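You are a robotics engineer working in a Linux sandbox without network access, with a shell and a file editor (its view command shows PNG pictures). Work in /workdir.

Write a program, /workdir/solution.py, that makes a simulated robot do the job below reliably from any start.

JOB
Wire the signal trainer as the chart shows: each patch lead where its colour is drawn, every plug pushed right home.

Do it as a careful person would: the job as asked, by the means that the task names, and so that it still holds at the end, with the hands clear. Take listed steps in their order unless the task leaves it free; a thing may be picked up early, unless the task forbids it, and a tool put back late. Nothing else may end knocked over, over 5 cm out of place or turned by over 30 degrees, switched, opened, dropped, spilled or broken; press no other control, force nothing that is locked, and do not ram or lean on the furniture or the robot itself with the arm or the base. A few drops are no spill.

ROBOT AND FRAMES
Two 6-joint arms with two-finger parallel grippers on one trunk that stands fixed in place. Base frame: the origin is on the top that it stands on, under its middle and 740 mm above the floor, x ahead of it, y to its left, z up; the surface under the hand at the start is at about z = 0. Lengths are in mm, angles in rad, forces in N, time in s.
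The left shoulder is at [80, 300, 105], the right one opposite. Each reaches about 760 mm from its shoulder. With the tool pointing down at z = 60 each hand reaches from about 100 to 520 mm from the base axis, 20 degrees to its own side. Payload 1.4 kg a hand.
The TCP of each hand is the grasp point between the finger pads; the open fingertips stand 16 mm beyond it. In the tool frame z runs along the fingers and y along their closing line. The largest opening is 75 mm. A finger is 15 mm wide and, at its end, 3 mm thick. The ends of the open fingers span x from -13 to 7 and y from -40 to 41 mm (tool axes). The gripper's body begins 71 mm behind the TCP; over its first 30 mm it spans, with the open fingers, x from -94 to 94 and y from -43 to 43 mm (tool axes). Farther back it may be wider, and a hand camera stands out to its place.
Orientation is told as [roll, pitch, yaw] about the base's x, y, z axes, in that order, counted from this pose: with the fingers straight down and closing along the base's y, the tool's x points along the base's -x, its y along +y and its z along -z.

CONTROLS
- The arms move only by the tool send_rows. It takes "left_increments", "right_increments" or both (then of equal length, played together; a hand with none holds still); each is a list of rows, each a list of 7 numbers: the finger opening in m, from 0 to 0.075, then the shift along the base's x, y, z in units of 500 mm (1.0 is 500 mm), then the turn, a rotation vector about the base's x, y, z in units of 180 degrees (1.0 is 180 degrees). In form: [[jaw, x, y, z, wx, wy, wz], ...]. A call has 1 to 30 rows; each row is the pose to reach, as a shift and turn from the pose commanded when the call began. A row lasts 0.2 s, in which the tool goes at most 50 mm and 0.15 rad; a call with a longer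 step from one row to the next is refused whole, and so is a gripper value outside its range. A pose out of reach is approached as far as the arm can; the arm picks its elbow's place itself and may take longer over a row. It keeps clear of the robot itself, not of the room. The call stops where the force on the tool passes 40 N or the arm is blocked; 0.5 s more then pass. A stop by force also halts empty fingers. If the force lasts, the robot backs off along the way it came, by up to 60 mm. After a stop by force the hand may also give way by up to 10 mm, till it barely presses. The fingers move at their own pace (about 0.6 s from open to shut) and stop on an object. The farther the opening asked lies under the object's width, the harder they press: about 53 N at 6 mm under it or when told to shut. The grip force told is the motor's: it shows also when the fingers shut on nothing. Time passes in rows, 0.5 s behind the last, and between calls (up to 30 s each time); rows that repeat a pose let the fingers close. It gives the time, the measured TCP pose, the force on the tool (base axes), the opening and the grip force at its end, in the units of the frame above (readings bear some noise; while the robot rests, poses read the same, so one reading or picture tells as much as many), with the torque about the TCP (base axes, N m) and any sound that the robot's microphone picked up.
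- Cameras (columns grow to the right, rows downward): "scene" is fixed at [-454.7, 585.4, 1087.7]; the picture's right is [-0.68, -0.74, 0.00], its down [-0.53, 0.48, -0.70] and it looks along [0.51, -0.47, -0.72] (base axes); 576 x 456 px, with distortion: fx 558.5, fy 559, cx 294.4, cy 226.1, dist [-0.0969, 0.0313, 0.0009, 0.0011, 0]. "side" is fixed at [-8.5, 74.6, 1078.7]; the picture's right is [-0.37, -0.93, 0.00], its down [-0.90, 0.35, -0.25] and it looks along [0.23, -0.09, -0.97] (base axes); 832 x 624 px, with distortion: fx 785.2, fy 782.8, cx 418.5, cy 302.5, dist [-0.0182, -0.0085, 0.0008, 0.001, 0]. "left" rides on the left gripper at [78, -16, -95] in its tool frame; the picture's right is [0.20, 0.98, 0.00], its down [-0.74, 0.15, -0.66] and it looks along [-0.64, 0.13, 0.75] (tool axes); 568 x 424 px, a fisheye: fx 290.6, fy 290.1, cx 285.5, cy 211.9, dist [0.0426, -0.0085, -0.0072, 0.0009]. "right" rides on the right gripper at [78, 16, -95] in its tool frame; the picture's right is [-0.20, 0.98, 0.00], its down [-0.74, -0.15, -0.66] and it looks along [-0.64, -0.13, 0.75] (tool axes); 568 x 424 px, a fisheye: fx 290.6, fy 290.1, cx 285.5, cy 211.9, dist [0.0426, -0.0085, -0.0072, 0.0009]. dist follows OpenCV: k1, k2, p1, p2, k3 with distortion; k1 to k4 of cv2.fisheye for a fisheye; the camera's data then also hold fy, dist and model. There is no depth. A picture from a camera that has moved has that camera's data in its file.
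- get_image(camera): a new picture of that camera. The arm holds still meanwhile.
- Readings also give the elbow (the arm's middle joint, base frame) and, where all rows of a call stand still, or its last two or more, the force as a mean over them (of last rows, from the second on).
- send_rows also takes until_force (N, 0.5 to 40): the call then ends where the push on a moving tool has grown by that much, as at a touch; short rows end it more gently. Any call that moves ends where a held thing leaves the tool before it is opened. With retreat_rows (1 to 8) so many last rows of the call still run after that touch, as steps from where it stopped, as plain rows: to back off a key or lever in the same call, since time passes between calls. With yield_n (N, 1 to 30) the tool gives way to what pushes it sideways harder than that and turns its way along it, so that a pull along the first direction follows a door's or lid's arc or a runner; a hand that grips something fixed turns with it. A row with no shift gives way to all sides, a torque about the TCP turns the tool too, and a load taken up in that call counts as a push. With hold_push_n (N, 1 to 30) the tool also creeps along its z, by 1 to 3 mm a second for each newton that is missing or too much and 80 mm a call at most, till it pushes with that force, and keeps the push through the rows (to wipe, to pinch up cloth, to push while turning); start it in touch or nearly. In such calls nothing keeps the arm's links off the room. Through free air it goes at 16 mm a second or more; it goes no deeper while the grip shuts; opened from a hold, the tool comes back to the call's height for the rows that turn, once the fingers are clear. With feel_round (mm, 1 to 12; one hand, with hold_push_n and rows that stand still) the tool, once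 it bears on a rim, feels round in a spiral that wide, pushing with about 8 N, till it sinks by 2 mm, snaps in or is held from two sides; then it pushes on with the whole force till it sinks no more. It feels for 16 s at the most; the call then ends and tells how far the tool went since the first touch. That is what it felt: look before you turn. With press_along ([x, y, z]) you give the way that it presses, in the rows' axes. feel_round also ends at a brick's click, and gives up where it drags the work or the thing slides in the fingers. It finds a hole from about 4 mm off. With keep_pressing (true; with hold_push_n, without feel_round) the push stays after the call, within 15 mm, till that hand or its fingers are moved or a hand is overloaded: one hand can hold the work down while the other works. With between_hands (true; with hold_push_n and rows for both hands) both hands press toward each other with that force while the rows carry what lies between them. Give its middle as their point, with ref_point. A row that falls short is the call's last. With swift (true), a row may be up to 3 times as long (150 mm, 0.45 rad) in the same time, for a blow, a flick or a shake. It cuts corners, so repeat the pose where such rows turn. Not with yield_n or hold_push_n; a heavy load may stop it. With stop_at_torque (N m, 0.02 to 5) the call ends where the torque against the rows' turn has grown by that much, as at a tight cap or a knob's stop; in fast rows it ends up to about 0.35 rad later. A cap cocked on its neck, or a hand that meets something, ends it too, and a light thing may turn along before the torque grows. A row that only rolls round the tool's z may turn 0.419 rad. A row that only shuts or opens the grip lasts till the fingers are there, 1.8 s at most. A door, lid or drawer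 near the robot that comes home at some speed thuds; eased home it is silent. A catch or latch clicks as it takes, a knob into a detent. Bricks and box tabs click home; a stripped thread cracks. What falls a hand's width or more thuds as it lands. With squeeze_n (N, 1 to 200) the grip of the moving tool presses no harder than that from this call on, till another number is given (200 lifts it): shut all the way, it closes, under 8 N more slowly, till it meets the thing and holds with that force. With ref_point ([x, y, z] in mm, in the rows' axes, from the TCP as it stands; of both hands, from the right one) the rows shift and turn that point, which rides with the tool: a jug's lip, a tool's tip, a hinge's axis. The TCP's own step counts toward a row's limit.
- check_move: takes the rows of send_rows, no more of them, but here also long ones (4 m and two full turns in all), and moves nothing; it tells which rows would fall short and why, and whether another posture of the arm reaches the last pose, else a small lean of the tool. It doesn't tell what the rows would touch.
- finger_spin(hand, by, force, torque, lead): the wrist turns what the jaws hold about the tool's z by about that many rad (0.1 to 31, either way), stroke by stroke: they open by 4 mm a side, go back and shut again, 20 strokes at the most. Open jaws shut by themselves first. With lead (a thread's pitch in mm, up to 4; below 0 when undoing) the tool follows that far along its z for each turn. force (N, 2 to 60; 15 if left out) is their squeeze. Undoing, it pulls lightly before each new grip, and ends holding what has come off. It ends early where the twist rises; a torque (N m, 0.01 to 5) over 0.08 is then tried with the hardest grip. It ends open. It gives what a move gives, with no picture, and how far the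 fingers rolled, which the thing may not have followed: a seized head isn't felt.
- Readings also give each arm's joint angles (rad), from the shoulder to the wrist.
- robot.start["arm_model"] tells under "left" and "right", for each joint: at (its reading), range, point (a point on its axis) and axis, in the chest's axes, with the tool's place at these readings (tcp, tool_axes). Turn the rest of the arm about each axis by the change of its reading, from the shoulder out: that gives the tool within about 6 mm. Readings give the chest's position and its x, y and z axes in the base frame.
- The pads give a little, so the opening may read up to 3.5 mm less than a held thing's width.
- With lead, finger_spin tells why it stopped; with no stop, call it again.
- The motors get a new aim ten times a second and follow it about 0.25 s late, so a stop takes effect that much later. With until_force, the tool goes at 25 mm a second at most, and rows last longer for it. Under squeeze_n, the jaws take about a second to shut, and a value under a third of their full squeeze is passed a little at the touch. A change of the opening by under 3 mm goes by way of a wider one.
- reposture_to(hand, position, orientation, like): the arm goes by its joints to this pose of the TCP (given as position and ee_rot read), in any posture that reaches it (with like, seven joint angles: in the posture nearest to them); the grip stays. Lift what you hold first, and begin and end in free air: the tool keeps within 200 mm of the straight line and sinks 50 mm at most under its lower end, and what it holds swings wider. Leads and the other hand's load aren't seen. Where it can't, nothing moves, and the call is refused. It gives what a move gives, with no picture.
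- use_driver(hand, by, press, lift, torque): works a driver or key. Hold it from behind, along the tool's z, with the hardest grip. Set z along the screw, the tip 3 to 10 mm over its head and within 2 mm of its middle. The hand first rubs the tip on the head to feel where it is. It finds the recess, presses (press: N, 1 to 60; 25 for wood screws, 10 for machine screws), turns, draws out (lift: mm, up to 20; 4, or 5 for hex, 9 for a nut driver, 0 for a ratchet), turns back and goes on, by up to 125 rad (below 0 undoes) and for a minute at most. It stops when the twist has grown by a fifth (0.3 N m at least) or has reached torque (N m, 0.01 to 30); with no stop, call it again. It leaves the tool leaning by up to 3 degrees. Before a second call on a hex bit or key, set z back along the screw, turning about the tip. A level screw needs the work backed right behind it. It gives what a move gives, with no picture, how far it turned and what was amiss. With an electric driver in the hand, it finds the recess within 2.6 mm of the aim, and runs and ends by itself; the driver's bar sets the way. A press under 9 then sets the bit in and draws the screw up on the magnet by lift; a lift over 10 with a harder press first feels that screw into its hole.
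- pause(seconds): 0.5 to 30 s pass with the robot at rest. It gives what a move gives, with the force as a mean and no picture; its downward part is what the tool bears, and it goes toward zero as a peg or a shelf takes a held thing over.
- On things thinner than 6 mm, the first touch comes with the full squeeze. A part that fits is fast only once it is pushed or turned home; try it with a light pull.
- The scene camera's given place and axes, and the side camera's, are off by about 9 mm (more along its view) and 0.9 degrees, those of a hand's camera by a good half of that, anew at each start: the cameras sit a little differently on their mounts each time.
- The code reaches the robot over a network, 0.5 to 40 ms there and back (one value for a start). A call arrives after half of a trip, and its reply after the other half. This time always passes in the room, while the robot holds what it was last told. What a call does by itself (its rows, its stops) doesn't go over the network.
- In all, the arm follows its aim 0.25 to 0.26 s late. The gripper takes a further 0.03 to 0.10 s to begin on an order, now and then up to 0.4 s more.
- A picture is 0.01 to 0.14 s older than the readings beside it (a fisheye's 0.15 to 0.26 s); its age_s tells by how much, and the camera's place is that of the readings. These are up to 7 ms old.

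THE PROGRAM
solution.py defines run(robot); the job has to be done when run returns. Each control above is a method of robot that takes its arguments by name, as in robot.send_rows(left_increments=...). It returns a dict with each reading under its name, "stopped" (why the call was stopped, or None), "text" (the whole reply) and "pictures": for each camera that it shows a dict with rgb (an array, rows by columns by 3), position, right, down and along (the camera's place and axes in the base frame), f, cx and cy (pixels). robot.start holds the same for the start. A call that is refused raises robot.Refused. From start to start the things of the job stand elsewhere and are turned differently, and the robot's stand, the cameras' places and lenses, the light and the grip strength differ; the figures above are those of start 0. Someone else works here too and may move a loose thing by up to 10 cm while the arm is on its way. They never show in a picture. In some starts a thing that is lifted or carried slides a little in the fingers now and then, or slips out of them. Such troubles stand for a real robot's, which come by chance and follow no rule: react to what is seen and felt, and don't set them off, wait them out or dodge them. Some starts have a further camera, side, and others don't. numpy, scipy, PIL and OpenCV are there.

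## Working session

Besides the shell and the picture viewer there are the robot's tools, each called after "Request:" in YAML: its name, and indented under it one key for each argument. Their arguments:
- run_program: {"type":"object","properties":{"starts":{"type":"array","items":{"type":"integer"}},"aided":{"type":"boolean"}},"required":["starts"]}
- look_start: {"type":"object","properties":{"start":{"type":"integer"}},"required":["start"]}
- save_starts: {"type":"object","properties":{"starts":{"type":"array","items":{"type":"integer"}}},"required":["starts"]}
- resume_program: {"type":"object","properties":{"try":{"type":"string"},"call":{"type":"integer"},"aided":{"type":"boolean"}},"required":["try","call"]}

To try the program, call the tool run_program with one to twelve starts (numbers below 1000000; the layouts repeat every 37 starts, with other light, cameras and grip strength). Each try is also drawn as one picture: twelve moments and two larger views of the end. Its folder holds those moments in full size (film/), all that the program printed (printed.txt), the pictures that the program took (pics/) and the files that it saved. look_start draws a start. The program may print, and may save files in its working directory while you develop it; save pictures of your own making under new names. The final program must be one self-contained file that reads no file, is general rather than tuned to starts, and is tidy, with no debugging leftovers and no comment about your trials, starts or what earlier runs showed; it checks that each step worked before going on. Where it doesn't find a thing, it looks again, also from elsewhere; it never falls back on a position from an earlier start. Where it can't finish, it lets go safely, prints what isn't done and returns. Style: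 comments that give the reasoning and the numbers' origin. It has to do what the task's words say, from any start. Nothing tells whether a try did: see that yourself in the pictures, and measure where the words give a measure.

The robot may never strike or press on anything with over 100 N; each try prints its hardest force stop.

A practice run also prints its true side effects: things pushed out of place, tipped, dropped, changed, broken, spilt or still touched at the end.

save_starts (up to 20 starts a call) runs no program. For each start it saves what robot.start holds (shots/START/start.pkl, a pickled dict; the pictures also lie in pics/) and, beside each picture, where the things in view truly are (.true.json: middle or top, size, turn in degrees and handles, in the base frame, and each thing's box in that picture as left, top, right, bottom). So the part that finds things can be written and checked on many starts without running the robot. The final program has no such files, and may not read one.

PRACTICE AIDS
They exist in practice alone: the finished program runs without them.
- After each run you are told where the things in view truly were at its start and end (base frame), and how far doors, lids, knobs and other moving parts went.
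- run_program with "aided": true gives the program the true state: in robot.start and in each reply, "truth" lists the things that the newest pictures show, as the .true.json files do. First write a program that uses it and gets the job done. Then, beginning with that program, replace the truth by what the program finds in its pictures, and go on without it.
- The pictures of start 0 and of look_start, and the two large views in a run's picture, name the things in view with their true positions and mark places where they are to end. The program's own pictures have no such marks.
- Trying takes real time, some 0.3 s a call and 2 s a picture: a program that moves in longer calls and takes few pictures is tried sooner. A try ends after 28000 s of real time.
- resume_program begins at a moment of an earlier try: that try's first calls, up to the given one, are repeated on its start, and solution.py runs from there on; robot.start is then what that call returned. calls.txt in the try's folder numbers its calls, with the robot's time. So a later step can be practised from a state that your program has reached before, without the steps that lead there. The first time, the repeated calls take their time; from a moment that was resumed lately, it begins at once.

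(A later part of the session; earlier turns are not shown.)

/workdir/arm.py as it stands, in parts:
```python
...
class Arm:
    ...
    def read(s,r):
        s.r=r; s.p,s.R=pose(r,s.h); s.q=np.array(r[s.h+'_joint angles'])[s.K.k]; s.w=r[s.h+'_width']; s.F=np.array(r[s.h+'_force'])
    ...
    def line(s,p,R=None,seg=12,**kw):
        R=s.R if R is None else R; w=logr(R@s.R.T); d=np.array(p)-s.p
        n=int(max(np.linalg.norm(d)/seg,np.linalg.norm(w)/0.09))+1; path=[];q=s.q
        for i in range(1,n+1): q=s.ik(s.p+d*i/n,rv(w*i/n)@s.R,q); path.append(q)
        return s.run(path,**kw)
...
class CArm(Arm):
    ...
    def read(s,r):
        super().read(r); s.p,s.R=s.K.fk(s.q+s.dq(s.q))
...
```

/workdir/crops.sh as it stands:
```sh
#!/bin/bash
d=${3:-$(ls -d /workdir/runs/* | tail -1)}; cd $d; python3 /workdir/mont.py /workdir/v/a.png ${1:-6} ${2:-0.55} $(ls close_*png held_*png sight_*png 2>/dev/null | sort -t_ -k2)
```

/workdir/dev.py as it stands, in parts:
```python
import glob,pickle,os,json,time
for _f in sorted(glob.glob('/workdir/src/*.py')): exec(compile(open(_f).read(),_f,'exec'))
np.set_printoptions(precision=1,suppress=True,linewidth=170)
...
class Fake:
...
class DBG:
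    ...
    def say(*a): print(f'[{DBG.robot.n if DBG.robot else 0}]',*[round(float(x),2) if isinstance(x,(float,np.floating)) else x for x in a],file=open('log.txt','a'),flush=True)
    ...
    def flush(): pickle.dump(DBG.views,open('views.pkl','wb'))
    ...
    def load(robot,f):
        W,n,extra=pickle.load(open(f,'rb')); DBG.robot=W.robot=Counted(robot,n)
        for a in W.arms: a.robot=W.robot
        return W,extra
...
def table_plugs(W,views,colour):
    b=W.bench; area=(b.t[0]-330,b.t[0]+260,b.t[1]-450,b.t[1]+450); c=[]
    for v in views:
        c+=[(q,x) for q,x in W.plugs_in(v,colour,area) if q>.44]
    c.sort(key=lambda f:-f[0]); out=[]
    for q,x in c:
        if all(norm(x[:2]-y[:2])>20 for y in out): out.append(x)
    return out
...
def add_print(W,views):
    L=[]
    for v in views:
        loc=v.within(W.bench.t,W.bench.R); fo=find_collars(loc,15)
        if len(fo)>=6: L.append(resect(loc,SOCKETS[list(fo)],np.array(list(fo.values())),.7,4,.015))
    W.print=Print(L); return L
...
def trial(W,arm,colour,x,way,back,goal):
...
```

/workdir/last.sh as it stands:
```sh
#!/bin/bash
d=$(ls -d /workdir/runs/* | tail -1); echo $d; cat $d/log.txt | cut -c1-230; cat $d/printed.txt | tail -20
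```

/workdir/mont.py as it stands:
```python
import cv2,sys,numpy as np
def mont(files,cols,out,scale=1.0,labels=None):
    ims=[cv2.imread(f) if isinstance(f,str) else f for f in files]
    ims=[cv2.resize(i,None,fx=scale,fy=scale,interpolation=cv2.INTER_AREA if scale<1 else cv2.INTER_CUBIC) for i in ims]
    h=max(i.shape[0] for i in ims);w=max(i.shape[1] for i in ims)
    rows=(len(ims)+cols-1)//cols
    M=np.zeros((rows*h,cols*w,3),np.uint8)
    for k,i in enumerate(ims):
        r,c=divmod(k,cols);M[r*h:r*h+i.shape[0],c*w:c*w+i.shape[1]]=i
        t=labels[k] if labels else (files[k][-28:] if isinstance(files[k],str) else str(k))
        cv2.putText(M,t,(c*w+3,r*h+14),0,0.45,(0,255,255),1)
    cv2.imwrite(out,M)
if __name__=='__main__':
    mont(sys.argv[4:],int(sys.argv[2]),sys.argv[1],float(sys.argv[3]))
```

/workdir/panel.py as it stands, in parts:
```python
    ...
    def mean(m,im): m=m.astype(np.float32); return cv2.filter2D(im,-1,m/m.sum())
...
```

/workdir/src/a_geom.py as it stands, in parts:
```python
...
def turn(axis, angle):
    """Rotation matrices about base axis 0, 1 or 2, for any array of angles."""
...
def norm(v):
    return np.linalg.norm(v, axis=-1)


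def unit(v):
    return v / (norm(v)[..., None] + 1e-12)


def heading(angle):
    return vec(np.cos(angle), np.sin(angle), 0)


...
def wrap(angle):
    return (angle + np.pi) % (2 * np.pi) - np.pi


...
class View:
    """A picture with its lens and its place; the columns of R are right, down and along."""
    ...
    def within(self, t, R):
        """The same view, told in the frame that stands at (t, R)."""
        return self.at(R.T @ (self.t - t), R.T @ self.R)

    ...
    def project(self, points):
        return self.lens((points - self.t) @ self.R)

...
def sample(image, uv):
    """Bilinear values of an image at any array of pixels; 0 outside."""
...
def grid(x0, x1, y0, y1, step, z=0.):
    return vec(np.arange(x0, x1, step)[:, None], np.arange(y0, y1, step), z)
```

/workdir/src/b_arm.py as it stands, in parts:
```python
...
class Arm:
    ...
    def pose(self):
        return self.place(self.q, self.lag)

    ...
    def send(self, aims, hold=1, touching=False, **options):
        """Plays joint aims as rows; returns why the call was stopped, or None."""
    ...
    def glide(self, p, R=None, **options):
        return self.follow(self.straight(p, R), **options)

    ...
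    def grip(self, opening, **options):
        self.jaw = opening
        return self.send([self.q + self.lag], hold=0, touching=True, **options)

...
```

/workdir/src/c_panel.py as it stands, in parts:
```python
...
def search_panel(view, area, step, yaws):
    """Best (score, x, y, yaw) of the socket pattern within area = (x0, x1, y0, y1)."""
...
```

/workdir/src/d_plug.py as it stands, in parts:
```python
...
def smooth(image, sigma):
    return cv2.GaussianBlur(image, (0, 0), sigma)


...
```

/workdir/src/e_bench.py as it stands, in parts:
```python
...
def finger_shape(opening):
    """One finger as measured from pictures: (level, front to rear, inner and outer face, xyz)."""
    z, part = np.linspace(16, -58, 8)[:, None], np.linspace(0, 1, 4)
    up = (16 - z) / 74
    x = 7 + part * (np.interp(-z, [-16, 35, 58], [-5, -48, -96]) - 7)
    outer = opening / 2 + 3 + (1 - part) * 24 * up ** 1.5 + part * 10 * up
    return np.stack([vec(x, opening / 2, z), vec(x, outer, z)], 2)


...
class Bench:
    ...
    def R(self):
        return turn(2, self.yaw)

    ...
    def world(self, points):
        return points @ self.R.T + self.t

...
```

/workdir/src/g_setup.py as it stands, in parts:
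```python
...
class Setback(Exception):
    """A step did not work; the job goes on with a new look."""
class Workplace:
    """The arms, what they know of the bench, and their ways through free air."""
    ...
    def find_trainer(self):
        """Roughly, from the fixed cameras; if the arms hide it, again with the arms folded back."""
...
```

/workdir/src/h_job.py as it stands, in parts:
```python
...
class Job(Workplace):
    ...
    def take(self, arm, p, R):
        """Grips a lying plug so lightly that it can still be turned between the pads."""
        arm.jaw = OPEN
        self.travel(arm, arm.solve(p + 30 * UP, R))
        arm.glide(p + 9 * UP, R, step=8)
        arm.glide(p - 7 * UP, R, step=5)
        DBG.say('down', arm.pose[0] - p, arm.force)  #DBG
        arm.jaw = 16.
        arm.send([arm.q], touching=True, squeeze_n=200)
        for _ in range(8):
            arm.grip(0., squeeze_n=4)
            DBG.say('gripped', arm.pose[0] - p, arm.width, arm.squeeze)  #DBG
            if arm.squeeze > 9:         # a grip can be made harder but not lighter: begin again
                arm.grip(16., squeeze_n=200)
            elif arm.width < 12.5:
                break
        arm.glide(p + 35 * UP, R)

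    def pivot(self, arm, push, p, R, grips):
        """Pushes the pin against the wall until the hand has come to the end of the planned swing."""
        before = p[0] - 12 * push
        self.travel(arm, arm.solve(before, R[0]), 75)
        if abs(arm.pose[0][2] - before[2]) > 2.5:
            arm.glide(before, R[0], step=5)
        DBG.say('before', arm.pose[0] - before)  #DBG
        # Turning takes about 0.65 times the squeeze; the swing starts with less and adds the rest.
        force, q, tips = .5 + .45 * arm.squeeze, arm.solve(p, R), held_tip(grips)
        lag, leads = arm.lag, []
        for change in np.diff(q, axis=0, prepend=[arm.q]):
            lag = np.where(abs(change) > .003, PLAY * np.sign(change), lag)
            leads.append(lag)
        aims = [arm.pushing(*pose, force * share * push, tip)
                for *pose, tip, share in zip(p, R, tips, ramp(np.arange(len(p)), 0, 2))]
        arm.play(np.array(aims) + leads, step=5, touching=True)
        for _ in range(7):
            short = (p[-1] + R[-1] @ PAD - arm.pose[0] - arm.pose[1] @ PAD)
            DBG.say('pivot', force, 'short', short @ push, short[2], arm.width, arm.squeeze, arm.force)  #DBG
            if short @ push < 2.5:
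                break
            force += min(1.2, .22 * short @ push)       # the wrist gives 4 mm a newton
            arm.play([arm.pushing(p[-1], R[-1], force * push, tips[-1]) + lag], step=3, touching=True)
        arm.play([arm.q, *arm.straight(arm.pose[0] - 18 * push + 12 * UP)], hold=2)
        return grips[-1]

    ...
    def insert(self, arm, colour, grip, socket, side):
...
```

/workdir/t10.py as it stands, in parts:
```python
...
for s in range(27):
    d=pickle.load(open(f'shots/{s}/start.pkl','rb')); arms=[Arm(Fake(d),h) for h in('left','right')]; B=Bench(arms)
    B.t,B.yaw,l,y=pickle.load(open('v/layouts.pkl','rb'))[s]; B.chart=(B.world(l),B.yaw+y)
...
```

```bash
cd /workdir && python3 - <<'E'
import re
s=open('src/h_job.py').read()
a=s.index("        arm.jaw = 16.\n"); b=s.index("    def pivot(")
s=s[:a]+'''        arm.jaw, ease = 16., np.array([0, -.5, 0, 0, 0, 0]) * PLAY
        arm.send([arm.q + ease], touching=True, squeeze_n=200)
        for _ in range(8):
            arm.grip(0., squeeze_n=4)
            DBG.say('gripped', arm.pose[0] - p, arm.width, arm.squeeze)  #DBG
            if arm.squeeze > 9:         # a grip can be made harder but not lighter: begin again
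                arm.grip(16., squeeze_n=200)
            elif arm.width > 12.5:      # the fingertips still rub on the table
                arm.send([arm.q + arm.lag + .7 * ease], touching=True)
            else:
                break
        if not 10.5 < arm.width < 12.5:
            raise Setback('the plug was not gripped')
        arm.glide(p + 35 * UP, R)

'''+s[b:]
open('src/h_job.py','w').write(s)
E
cat > solution.py <<'E'
import sys
sys.path.insert(0,'/workdir')
from dev import *
def run(robot):
  try:
    W,views=DBG.load(robot,'/workdir/runs/014_start0/ck_45.pkl'); add_print(W,views)
    L,Rr=W.arms
    P={c:sorted(table_plugs(W,views,c),key=lambda x:x[0]) for c in('yellow','blue','red','white','green')}
    DBG.say({c:[x[:2] for x in P[c]] for c in P})
    for arm,c,i,way,back,goal in((Rr,'white',0,1,0,22),(Rr,'white',-1,1,3,22),(Rr,'green',-1,-1,5,15),(Rr,'red',0,1,0,22),(L,'yellow',0,1,3,22),(L,'yellow',-1,1,6,22),(L,'blue',0,-1,4,15),(L,'blue',-1,1,0,22),(L,'green',0,1,3,22)):
        try: trial(W,arm,c,P[c][i],way,back,goal)
        except (Setback,ValueError,IndexError) as e:
            DBG.say('FAIL',repr(e)); arm.grip(28.,squeeze_n=200)
  finally: DBG.flush()
E
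```

```text
(no output)
```

Request:
resume_program:
  try: "014_start0"
  call: 45
  aided: true

```text
start 0: the program ran to its end; ended at 406 s after 131 calls; force stops 0; side effects: none; picture: runs/030_start0/film.png
truly, at the start (base frame, mm): red patch lead middle [176.0, 173.0, 3.0]; red banana plug middle [140.0, 76.0, 6.0], turned -105.0 degrees; red banana plug middle [179.0, 69.0, 6.0], turned -107.0 degrees; green patch lead middle [174.0, -263.0, 3.0]; green banana plug middle [128.0, -171.0, 6.0], turned -65.0 degrees; green banana plug middle [166.0, -160.0, 6.0], turned -74.0 degrees; yellow patch lead middle [316.0, 271.0, 3.0]; yellow banana plug middle [323.0, 168.0, 6.0], turned -59.0 degrees; yellow banana plug middle [362.0, 178.0, 6.0], turned -78.0 degrees; white patch lead middle [393.0, -386.0, 4.0]; white banana plug middle [339.0, -294.0, 6.0], turned -90.0 degrees; white banana plug middle [378.0, -286.0, 6.0], turned 125.0 degrees; blue patch lead middle [456.0, 305.0, 3.0]; blue banana plug middle [407.0, 214.0, 6.0], turned -110.0 degrees; blue banana plug middle [445.0, 202.0, 6.0], turned -102.0 degrees; black patch lead middle [447.0, -365.0, 4.0]
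truly, at the end (base frame, mm): red patch lead middle [164.0, 173.0, 13.0]; red banana plug middle [150.0, 85.0, 6.0], turned 133.0 degrees; red banana plug middle [219.0, 91.0, 6.0], turned -151.0 degrees; green patch lead middle [190.0, -217.0, 13.0]; green banana plug middle [123.0, -136.0, 6.0], turned -118.0 degrees; green banana plug middle [157.0, -159.0, 9.0], turned 149.0 degrees; yellow patch lead middle [322.0, 247.0, 14.0]; yellow banana plug middle [306.0, 147.0, 6.0], turned 3.0 degrees; yellow banana plug middle [372.0, 160.0, 6.0], turned 48.0 degrees; white patch lead middle [393.0, -386.0, 4.0]; white banana plug middle [339.0, -294.0, 6.0], turned -90.0 degrees; white banana plug middle [378.0, -286.0, 6.0], turned 125.0 degrees; blue patch lead middle [452.0, 288.0, 14.0]; blue banana plug middle [401.0, 209.0, 6.0], turned 122.0 degrees; blue banana plug middle [470.0, 187.0, 6.0], turned -173.0 degrees; black patch lead middle [447.0, -365.0, 4.0]
```

```bash
cd /workdir && ./last.sh | grep -v travel | grep -v gauge; ./crops.sh
```

```text
/workdir/runs/030_start0
[45] {'yellow': [array([334.7, 166.9]), array([373.8, 176.8])], 'blue': [array([423. , 213.3]), array([458.8, 202.8])], 'red': [array([147.5,  76.7])], 'white': [array([ 345.7, -306.5]), array([ 385.3, -298.6])], 'green': [array([
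[47]    STOP stopped in row 19 (right hand): the arm was blocked; the commanded pose is now the measured one
[47] FAIL Setback('the right arm was held up on its way')
[49]    STOP stopped in row 5 (right hand): the arm was blocked; the commanded pose is now the measured one
[49] FAIL Setback('the right arm was held up on its way')
[53] close green 0.81 [ 172.3 -166.7    5.8] 104.82 moved [ 1.4  3.7 -0.3] truth (array([ 166., -160.,    6.]), 90, -74.0)
[53] == TRIAL green way -1 back 5 slant -50.12 cost 0.3
[56] down [-2.  -1.1  0.8] [-1.2 -4.  15. ]
[58] gripped [0.1 0.6 1.9] 16.5 2.9
[60] gripped [-0.7  0.6  2. ] 11.4 7.0
[62] taken grip [-0.1  0.6 15. ] -50 tooltilt -40.8 pad [-195.  -121.3   36.2] tip [-204.5  -89.3   34.5] w 11.4 6.9 [-0.1 -1.8 -3.7]
[64] before [ 1.3  0.  -0.1]
[65] pivot 3.33 short -5.08 -3.02 12.0 6.3 [1.5 1.3 2.4]
[66] expected [ 7.4  0.  14.2] 15
[67] off grip [10.5  2.2 14. ] 25 tooltilt -23.1 pad [-144.9 -122.9   80.9] tip [-153.2 -119.8   44.5] w 11.7 5.7 [ 1.7 -2.6 -4. ]
[68] held green [ 7.2 -0.6 16.2] 27.7 q 0.85 w 11.7 tilt 4.8 truth tilt 2 d [ 8.7 -5.2 -0.8]
[74] close red 0.86 [150.9  79.6   5.2] 259.45 moved [3.3 2.8 0.8] truth (array([140.,  76.,   6.]), 90, -105.0)
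[74] == TRIAL red way 1 back 0 slant 84.78 cost 2.81
[77] down [0.1 1.2 1. ] [2.6 1.5 7.9]
[79] gripped [-1.9  1.6  1.2] 11.7 6.2
[81] taken grip [ 0.9  0.  13. ] 85 tooltilt 6.7 pad [-221.6  121.    23.8] tip [-226.8   91.3   22.9] w 11.7 7.1 [-1.5 -0.1 -3.2]
[83] before [-0.9  1.2  2.3]
[84] pivot 3.38 short 1.9 0.13 11.7 6.4 [-7.6 -8.4 -4.7]
[85] expected [-8.9  0.  11. ] 22
[86] off grip [-9.5  0.  20.5] 16 tooltilt -15.2 pad [-28.  160.1  79.9] tip [-28.1 172.2  43.5] w 11.7 6.5 [-3.9 -7.8 -2.7]
[87] held red [-5.6  0.7 15.9] 18.1 q 0.56 w 11.7 tilt 2.9 truth tilt 1 d [ 9.3 -5.9  3.4]
[90]     right hand out of reach, approached as far as the arm can row 5 (row 5: joint 4 at its end (1 is at the shoulder); short by 12.0 mm and 0.0 rad)
[94] close yellow 0.84 [334.2 166.6   7.5] 283.94 moved [-0.5 -0.3  1.7] truth (array([323., 168.,   6.]), 90, -59.0)
[94] == TRIAL yellow way 1 back 3 slant 60.12 cost 0.57
[98] down [1.4 1.9 3.7] [-4.6  5.  12.7]
[100] gripped [4.1 1.6 3.3] 11.7 6.4
[102] taken grip [ 1.3  1.6 15.7] 57 tooltilt 29.8 pad [-35.6 219.   35.2] tip [-28.8 187.1  29.7] w 11.7 6.8 [-0.8  1.9 -3.3]
[103] before [ 1.5 -0.   2.3]
[104] pivot 3.47 short 5.5 2.1 11.7 7.2 [ 4.9 -1.7  1.6]
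[105] pivot 4.67 short 1.35 1.86 12.0 7.4 [ 5.4 -0.8  1.5]
[106] expected [-2.4  0.  12.5] 22
[107] off grip [-3.5 -1.2 17.9] 24 tooltilt -14.1 pad [-36.1 162.9  66.1] tip [-36.6 164.3  30.9] w 11.7 6.6 [-1.1 -1.  -3.6]
[108] held yellow [-3.6 -0.1 16.7] 26.6 q 0.56 w 11.7 tilt 12.9 truth tilt 10 d [11.2 -5.8  1.3]
[114] close yellow 0.82 [378.1 162.9   7.6] 287.33 moved [  4.3 -13.9   2. ] truth (array([367., 164.,   6.]), 90, -62.0)
[114] == TRIAL yellow way 1 back 6 slant 60.08 cost 1.05
[118] down [0.1 1.2 3.6] [-3.5  1.7  9.2]
[120] gripped [2.1 2.2 3.4] 11.4 6.8
[122] taken grip [ 4.2  1.5 18.1] 58 tooltilt 30.3 pad [  5.9 219.4  34.7] tip [ 15.9 184.4  29.1] w 11.4 6.8 [-0.2  1.4 -4.3]
[123] before [-1.3 -0.9  0. ]
[124] pivot 3.25 short 6.45 0.71 11.7 5.1 [ 2.1  1.3 -0.8]
[125] pivot 4.45 short -4.45 -0.6 12.0 5.9 [ 2.1  2.6 -0.2]
[126] expected [ 0.2  0.  14. ] 22
[127] off grip [-6.6 -0.5 23.6] 20 tooltilt -12.5 pad [ -2.7 155.5  74.1] tip [ -1.6 161.6  33.7] w 11.7 4.4 [-3.4  0.4 -3.5]
[128] held yellow [-2.  -0.6 17.7] 5.9 q 0.55 w 11.7 tilt 6.9 truth tilt 8 d [11.1 -9.8  4.7]
[134] close blue 0.84 [422.2 212.4   6.8] 251.13 moved [-0.9 -1.   1.3] truth (array([407., 214.,   6.]), 90, -110.0)
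[134] == TRIAL blue way -1 back 4 slant -54.93 cost 0.32
[137] down [0.9 0.3 2.2] [0.8 1.3 8.2]
[139] gripped [-1.1  0.4  1.8] 11.7 5.9
[141] taken grip [-1.5  0.7 15.5] -54 tooltilt -35.9 pad [ 47.6 267.5  27.2] tip [ 37.9 234.2  24.9] w 11.7 6.3 [-0.5  1.6 -2.9]
[142] before [-0.4 -3.3 -1.7]
[143] pivot 3.02 short 0.74 -0.87 12.0 7.2 [ 5.9 -1.8  1.1]
[144] expected [ 8.7  0.  13.3] 15
[145] off grip [ 8.8  1.9 14.1] 18 tooltilt -21.5 pad [ -8.  158.1  79.2] tip [ -6.6 162.1  43.6] w 11.7 6.4 [ 2.5 -2.8 -1.3]
[146] held blue [ 6.9  0.4 14.9] 21.5 q 0.59 w 11.7 tilt 0.7 truth tilt 4 d [12.2 -7.6 -0. ]
[152] close blue 0.75 [478.4 184.6   7.4] 275.93 moved [ 19.7 -18.2   1.7] truth (array([464., 188.,   6.]), 90, -174.0)
[152] == TRIAL blue way 1 back 0 slant 74.92 cost 6.05
[155] down [-0.1  0.8  7.2] [-2.7  3.2 12.9]
[157] gripped [ 1.9 -0.8  6.5] 13.2 5.4
[159] gripped [ 1.9 -1.2  6.5] 13.2 4.6
[161] gripped [ 2.9 -0.9  6.4] 13.2 4.6
[163] gripped [ 3.1 -1.4  6.6] 13.2 4.6
[165] gripped [ 3.4 -1.1  6.8] 13.2 5.0
[167] gripped [ 3.5 -0.9  6.8] 13.2 5.2
[169] gripped [ 3.6 -0.4  6.9] 13.2 4.8
[171] gripped [ 3.4 -1.   7. ] 13.2 5.1
[172] FAIL Setback('the plug was not gripped')
[176] close green 0.63 [ 166.3 -168.8    5.8] 73.05 moved [34.1 10.  -0. ] truth (array([ 157., -159.,    9.]), 78, 149.0)
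[176] == TRIAL green way 1 back 3 slant 99.99 cost 4.15
[176] no pivot
```

View /workdir/v/a.png

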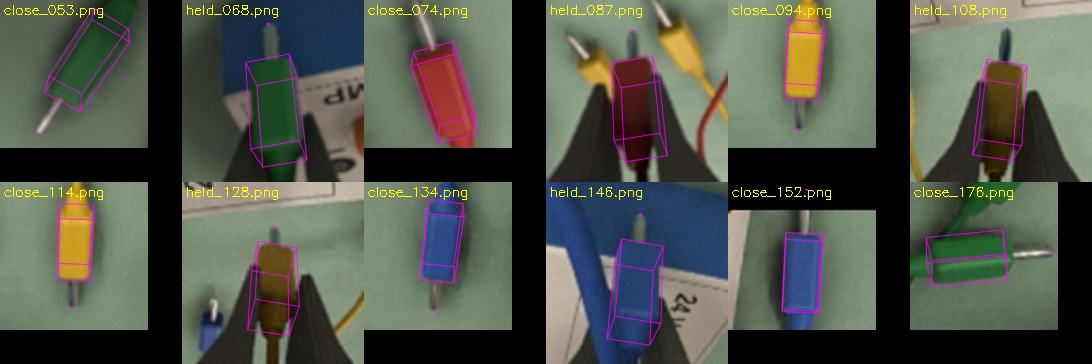

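View /workdir/runs/030_start0/film.png

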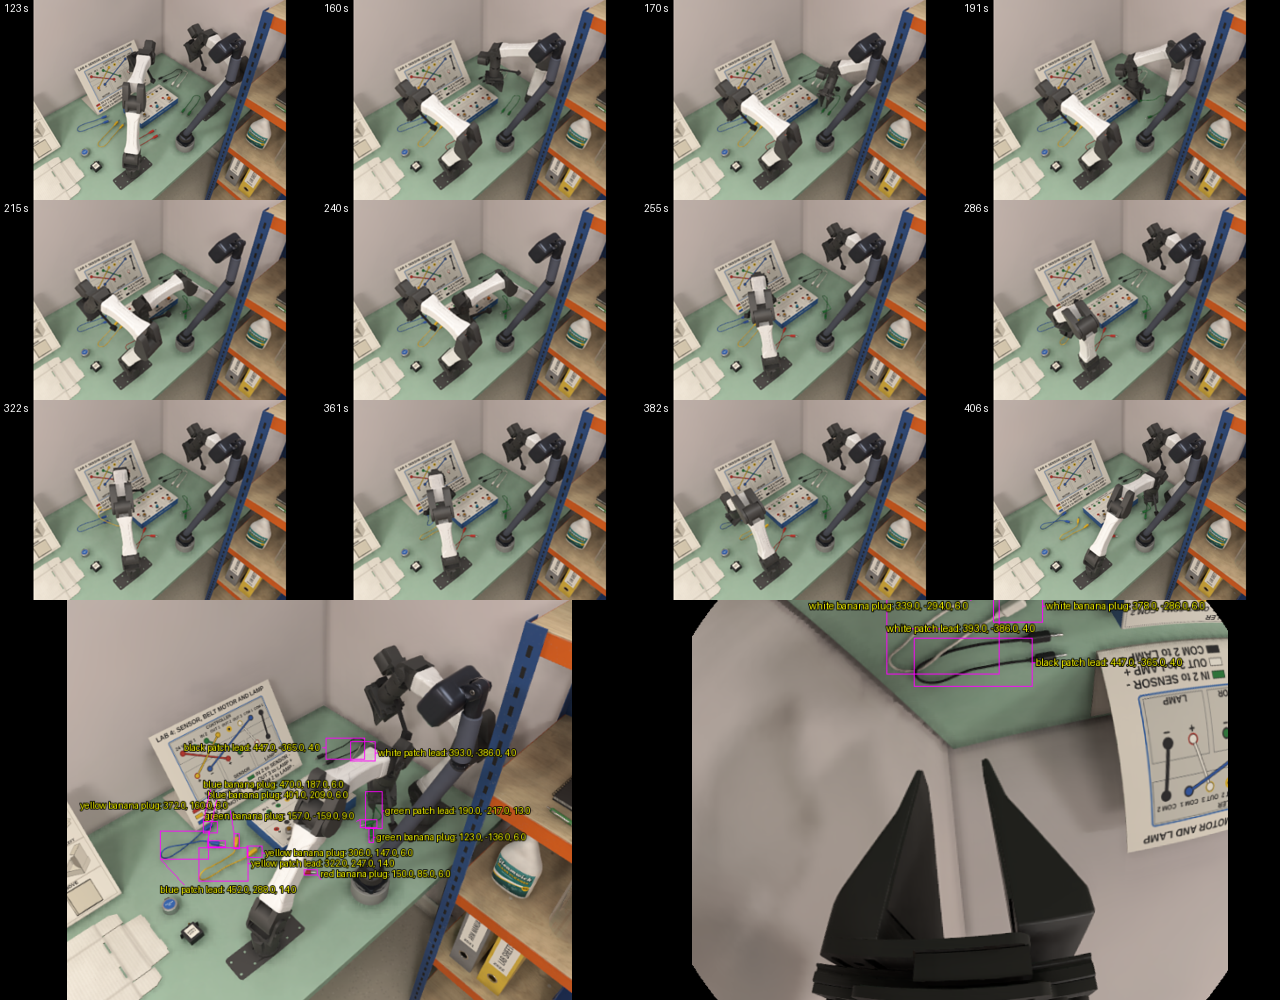

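```bash
cd /workdir && head -8 runs/030_start0/log.txt | cut -c1-200; sed -n 44,52p runs/030_start0/calls.txt | cut -c1-300; ls runs/030_start0/film
```

```text
[45] {'yellow': [array([334.7, 166.9]), array([373.8, 176.8])], 'blue': [array([423. , 213.3]), array([458.8, 202.8])], 'red': [array([147.5,  76.7])], 'white': [array([ 345.7, -306.5]), array([ 385.3
[45] travel left way 1 spare 0 to [303.2 333.3 229.8]
[46] travel right way 1 spare 0 to [ 351.4 -361.1   62.9]
[47]    STOP stopped in row 19 (right hand): the arm was blocked; the commanded pose is now the measured one
[47] FAIL Setback('the right arm was held up on its way')
[48] travel right way 1 spare 0 to [ 392.4 -353.    63.1]
[49]    STOP stopped in row 5 (right hand): the arm was blocked; the commanded pose is now the measured one
[49] FAIL Setback('the right arm was held up on its way')
44 123.5 s send_rows
45 123.5 s get_image
46 147.5 s send_rows
47 151.8 s send_rows
48 152.5 s send_rows
49 154.0 s send_rows
50 154.7 s send_rows
51 160.3 s send_rows
52 165.6 s send_rows
00_123s.png
01_160s.png
02_170s.png
03_191s.png
04_215s.png
05_240s.png
06_255s.png
07_286s.png
08_322s.png
09_361s.png
10_382s.png
11_406s.png
```

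```bash
cd /workdir && cat > t13.py <<'E'
from dev import *
ims=[]
for s in [0,1,2,3,4,5,7,9,11,13,17,21]:
    st=pickle.load(open(f'shots/{s}/start.pkl','rb'))
    v=View(st['pictures']['scene'])
    sc,x,y,yaw=search_panel(v,(120,640,-760,560),2.,np.arange(-40,41,1.5)*DEG)
    g=grid(-700,500,-700,800,4.)[::-1,::-1]
    im=sample(v.rgb,v.project(g@turn(2,yaw).T+[x,y,0]))[...,::-1].copy()
    for k in range(-600,801,200): cv2.line(im,(int((800-k)/4),0),(int((800-k)/4),8),(0,0,255),1)
    cv2.line(im,(int((800+450)/4),0),(int((800+450)/4),300),(0,0,255),1)
    cv2.line(im,(0,int((500-300)/4)),(400,int((500-300)/4)),(0,0,255),1)
    cv2.putText(im,f'{s} {x:.0f} {y:.0f} {yaw/DEG:.0f}',(5,290),0,.5,(0,255,255),1)
    ims.append(im)
mont(ims,4,'v/a.png',1.,labels=['']*12)
E
python3 t13.py
```

```text
(no output)
```

View /workdir/v/a.png

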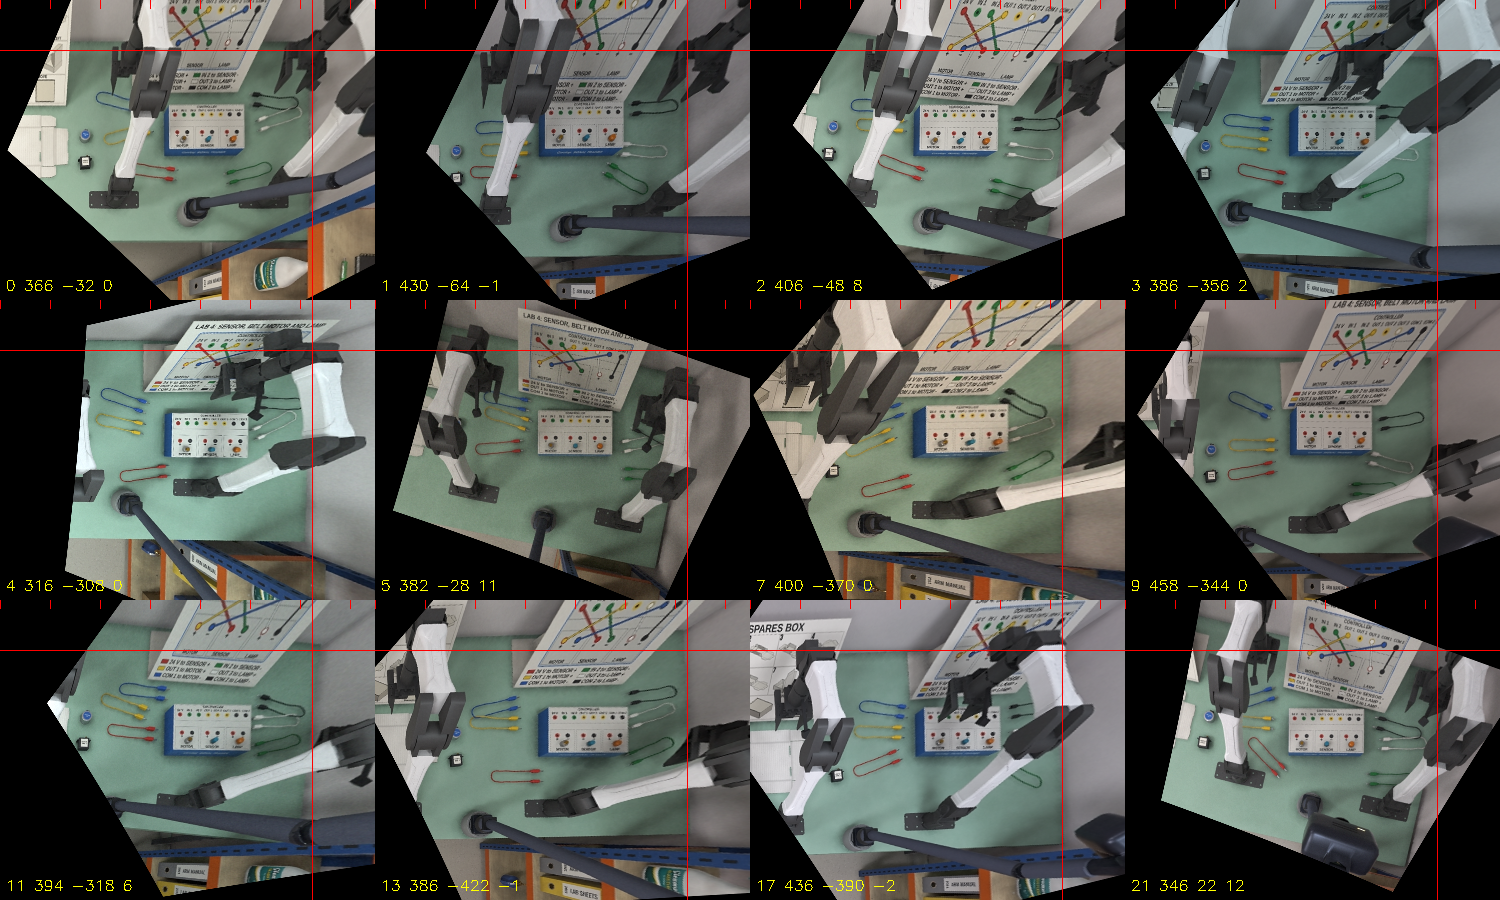

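```bash
cd /workdir && cat >> src/e_bench.py <<'E'


def panel_white(views, bench):
    """A camera's colour cast, from the brighter half of the white panel."""
    spots = bench.world(grid(-110, 25, -130, 130, 5., TOP))
    paper = np.concatenate([sample(v.rgb, v.project(spots)) for v in views]).reshape(-1, 3).astype(float)
    paper = np.median(paper[paper.sum(1) >= np.median(paper.sum(1))], 0) + 1
    return paper / paper.mean()


def find_edges(bench, views):
    """Straight ends of the table's green top behind and beside the trainer, as (nx, ny, offset)."""
    spots = bench.world(grid(-480, 421, -520, 521, 5.))
    table, seen = np.zeros((2,) + spots.shape[:2], bool)
    for view in views:
        uv = view.project(spots)
        rgb = smooth(sample(view.rgb, uv) / view.white, .7) + 1
        shows = (sample(view.sight, uv) > .9) & (unit(view.t - spots)[..., 2] > .4)
        green = shows & (norm(rgb / rgb.sum(-1, keepdims=True) - TABLE_HUE) < .025)
        table |= ndimage.binary_opening(green, np.ones((7, 7)))
        seen |= shows
    edges = []
    for side in (0, np.pi / 2, -np.pi / 2):
        normals = heading(bench.yaw + side + np.arange(-8, 8.1, .5) * DEG)
        reach = np.sort(spots[table] @ normals.T, 0)
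        i = reach[-150:].var(0).argmin()        # the true edge has most of the table right along it
        offset = reach[-60, i]
        beyond = spots @ normals[i] - offset
        if (seen & (beyond > 20) & (beyond < 30)).sum() > 200:
            edges.append((*normals[i, :2], offset))
    return np.array(edges).reshape(-1, 3)
E
cat > t13.py <<'E'
from dev import *
ims=[]
for s in range(27):
    st=pickle.load(open(f'shots/{s}/start.pkl','rb'))
    W=Workplace(Fake(st)); W.find_trainer(); b=W.bench
    V=[]
    for k in('scene','side'):
        if k not in st['pictures']: continue
        v=View(st['pictures'][k])
        sc,x,y,yaw=search_panel(v,(b.t[0]-200,b.t[0]+120,b.t[1]-220,b.t[1]+220),2.,b.yaw+np.arange(-3,3.1,.5)*DEG)
        if sc<4.5: continue
        v=v.within(vec(x,y,0),turn(2,yaw)); v=v.at(b.world(v.t),b.R@v.R)
        v.white=panel_white([v],b); v.sight=np.ones(v.rgb.shape[:2],np.float32); V.append(v)
    E=find_edges(b,V)
    print(s,len(V),[(round(wrap(np.arctan2(e[1],e[0])-b.yaw)/DEG,1),round(e[2]-b.t[:2]@e[:2])) for e in E])
    g=b.world(grid(-600,500,-600,600,5.)[::-1,::-1]); v=V[0]
    im=sample(v.rgb,v.project(g))[...,::-1].copy()
    for e in E: im[abs(g[...,:2]@e[:2]-e[2])<2.5]=(0,0,255)
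    ims.append(im)
mont(ims,7,'v/a.png',.9)
E
python3 t13.py
```

```text
0 2 [(np.float64(-0.5), 326), (np.float64(-90.5), 434)]
1 2 [(np.float64(1.5), 279), (np.float64(-90.5), 435)]
2 2 [(np.float64(-8.0), 296), (np.float64(-98.0), 448)]
3 2 [(np.float64(-2.5), 280), (np.float64(-93.5), 427)]
4 2 [(np.float64(-0.5), 332), (np.float64(-90.0), 430)]
5 2 [(np.float64(-8.0), 293), (np.float64(-98.0), 433)]
6 2 [(np.float64(2.0), 331), (np.float64(-87.0), 423)]
7 2 [(np.float64(2.0), 280), (np.float64(-93.0), 468)]
8 2 [(np.float64(8.0), 278), (np.float64(-82.0), 427)]
9 2 [(np.float64(-1.5), 266), (np.float64(-91.5), 433)]
10 2 [(np.float64(-1.5), 307), (np.float64(-93.0), 439)]
11 2 [(np.float64(-5.5), 363), (np.float64(-96.0), 443)]
12 2 [(np.float64(1.5), 326), (np.float64(-90.0), 435)]
13 2 [(np.float64(1.0), 353), (np.float64(-88.0), 444)]
14 2 [(np.float64(-7.0), 373), (np.float64(-98.0), 455)]
15 2 [(np.float64(0.5), 348), (np.float64(-89.5), 445)]
16 2 [(np.float64(-1.5), 277), (np.float64(-91.0), 437)]
17 2 [(np.float64(0.0), 300), (np.float64(-89.0), 429)]
18 2 [(np.float64(4.5), 273), (np.float64(-84.5), 424)]
19 2 [(np.float64(0.0), 350), (np.float64(-89.0), 415)]
20 2 [(np.float64(4.5), 281), (np.float64(-85.5), 442)]
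21 2 [(np.float64(-8.0), 345), (np.float64(-98.0), 442)]
22 2 [(np.float64(-96.5), 436)]
23 2 [(np.float64(-1.5), 331), (np.float64(-91.0), 414)]
24 2 [(np.float64(-2.0), 284), (np.float64(-92.0), 452)]
25 2 [(np.float64(7.0), 266), (np.float64(-82.5), 424)]
26 2 [(np.float64(1.5), 349), (np.float64(-88.5), 434)]
```

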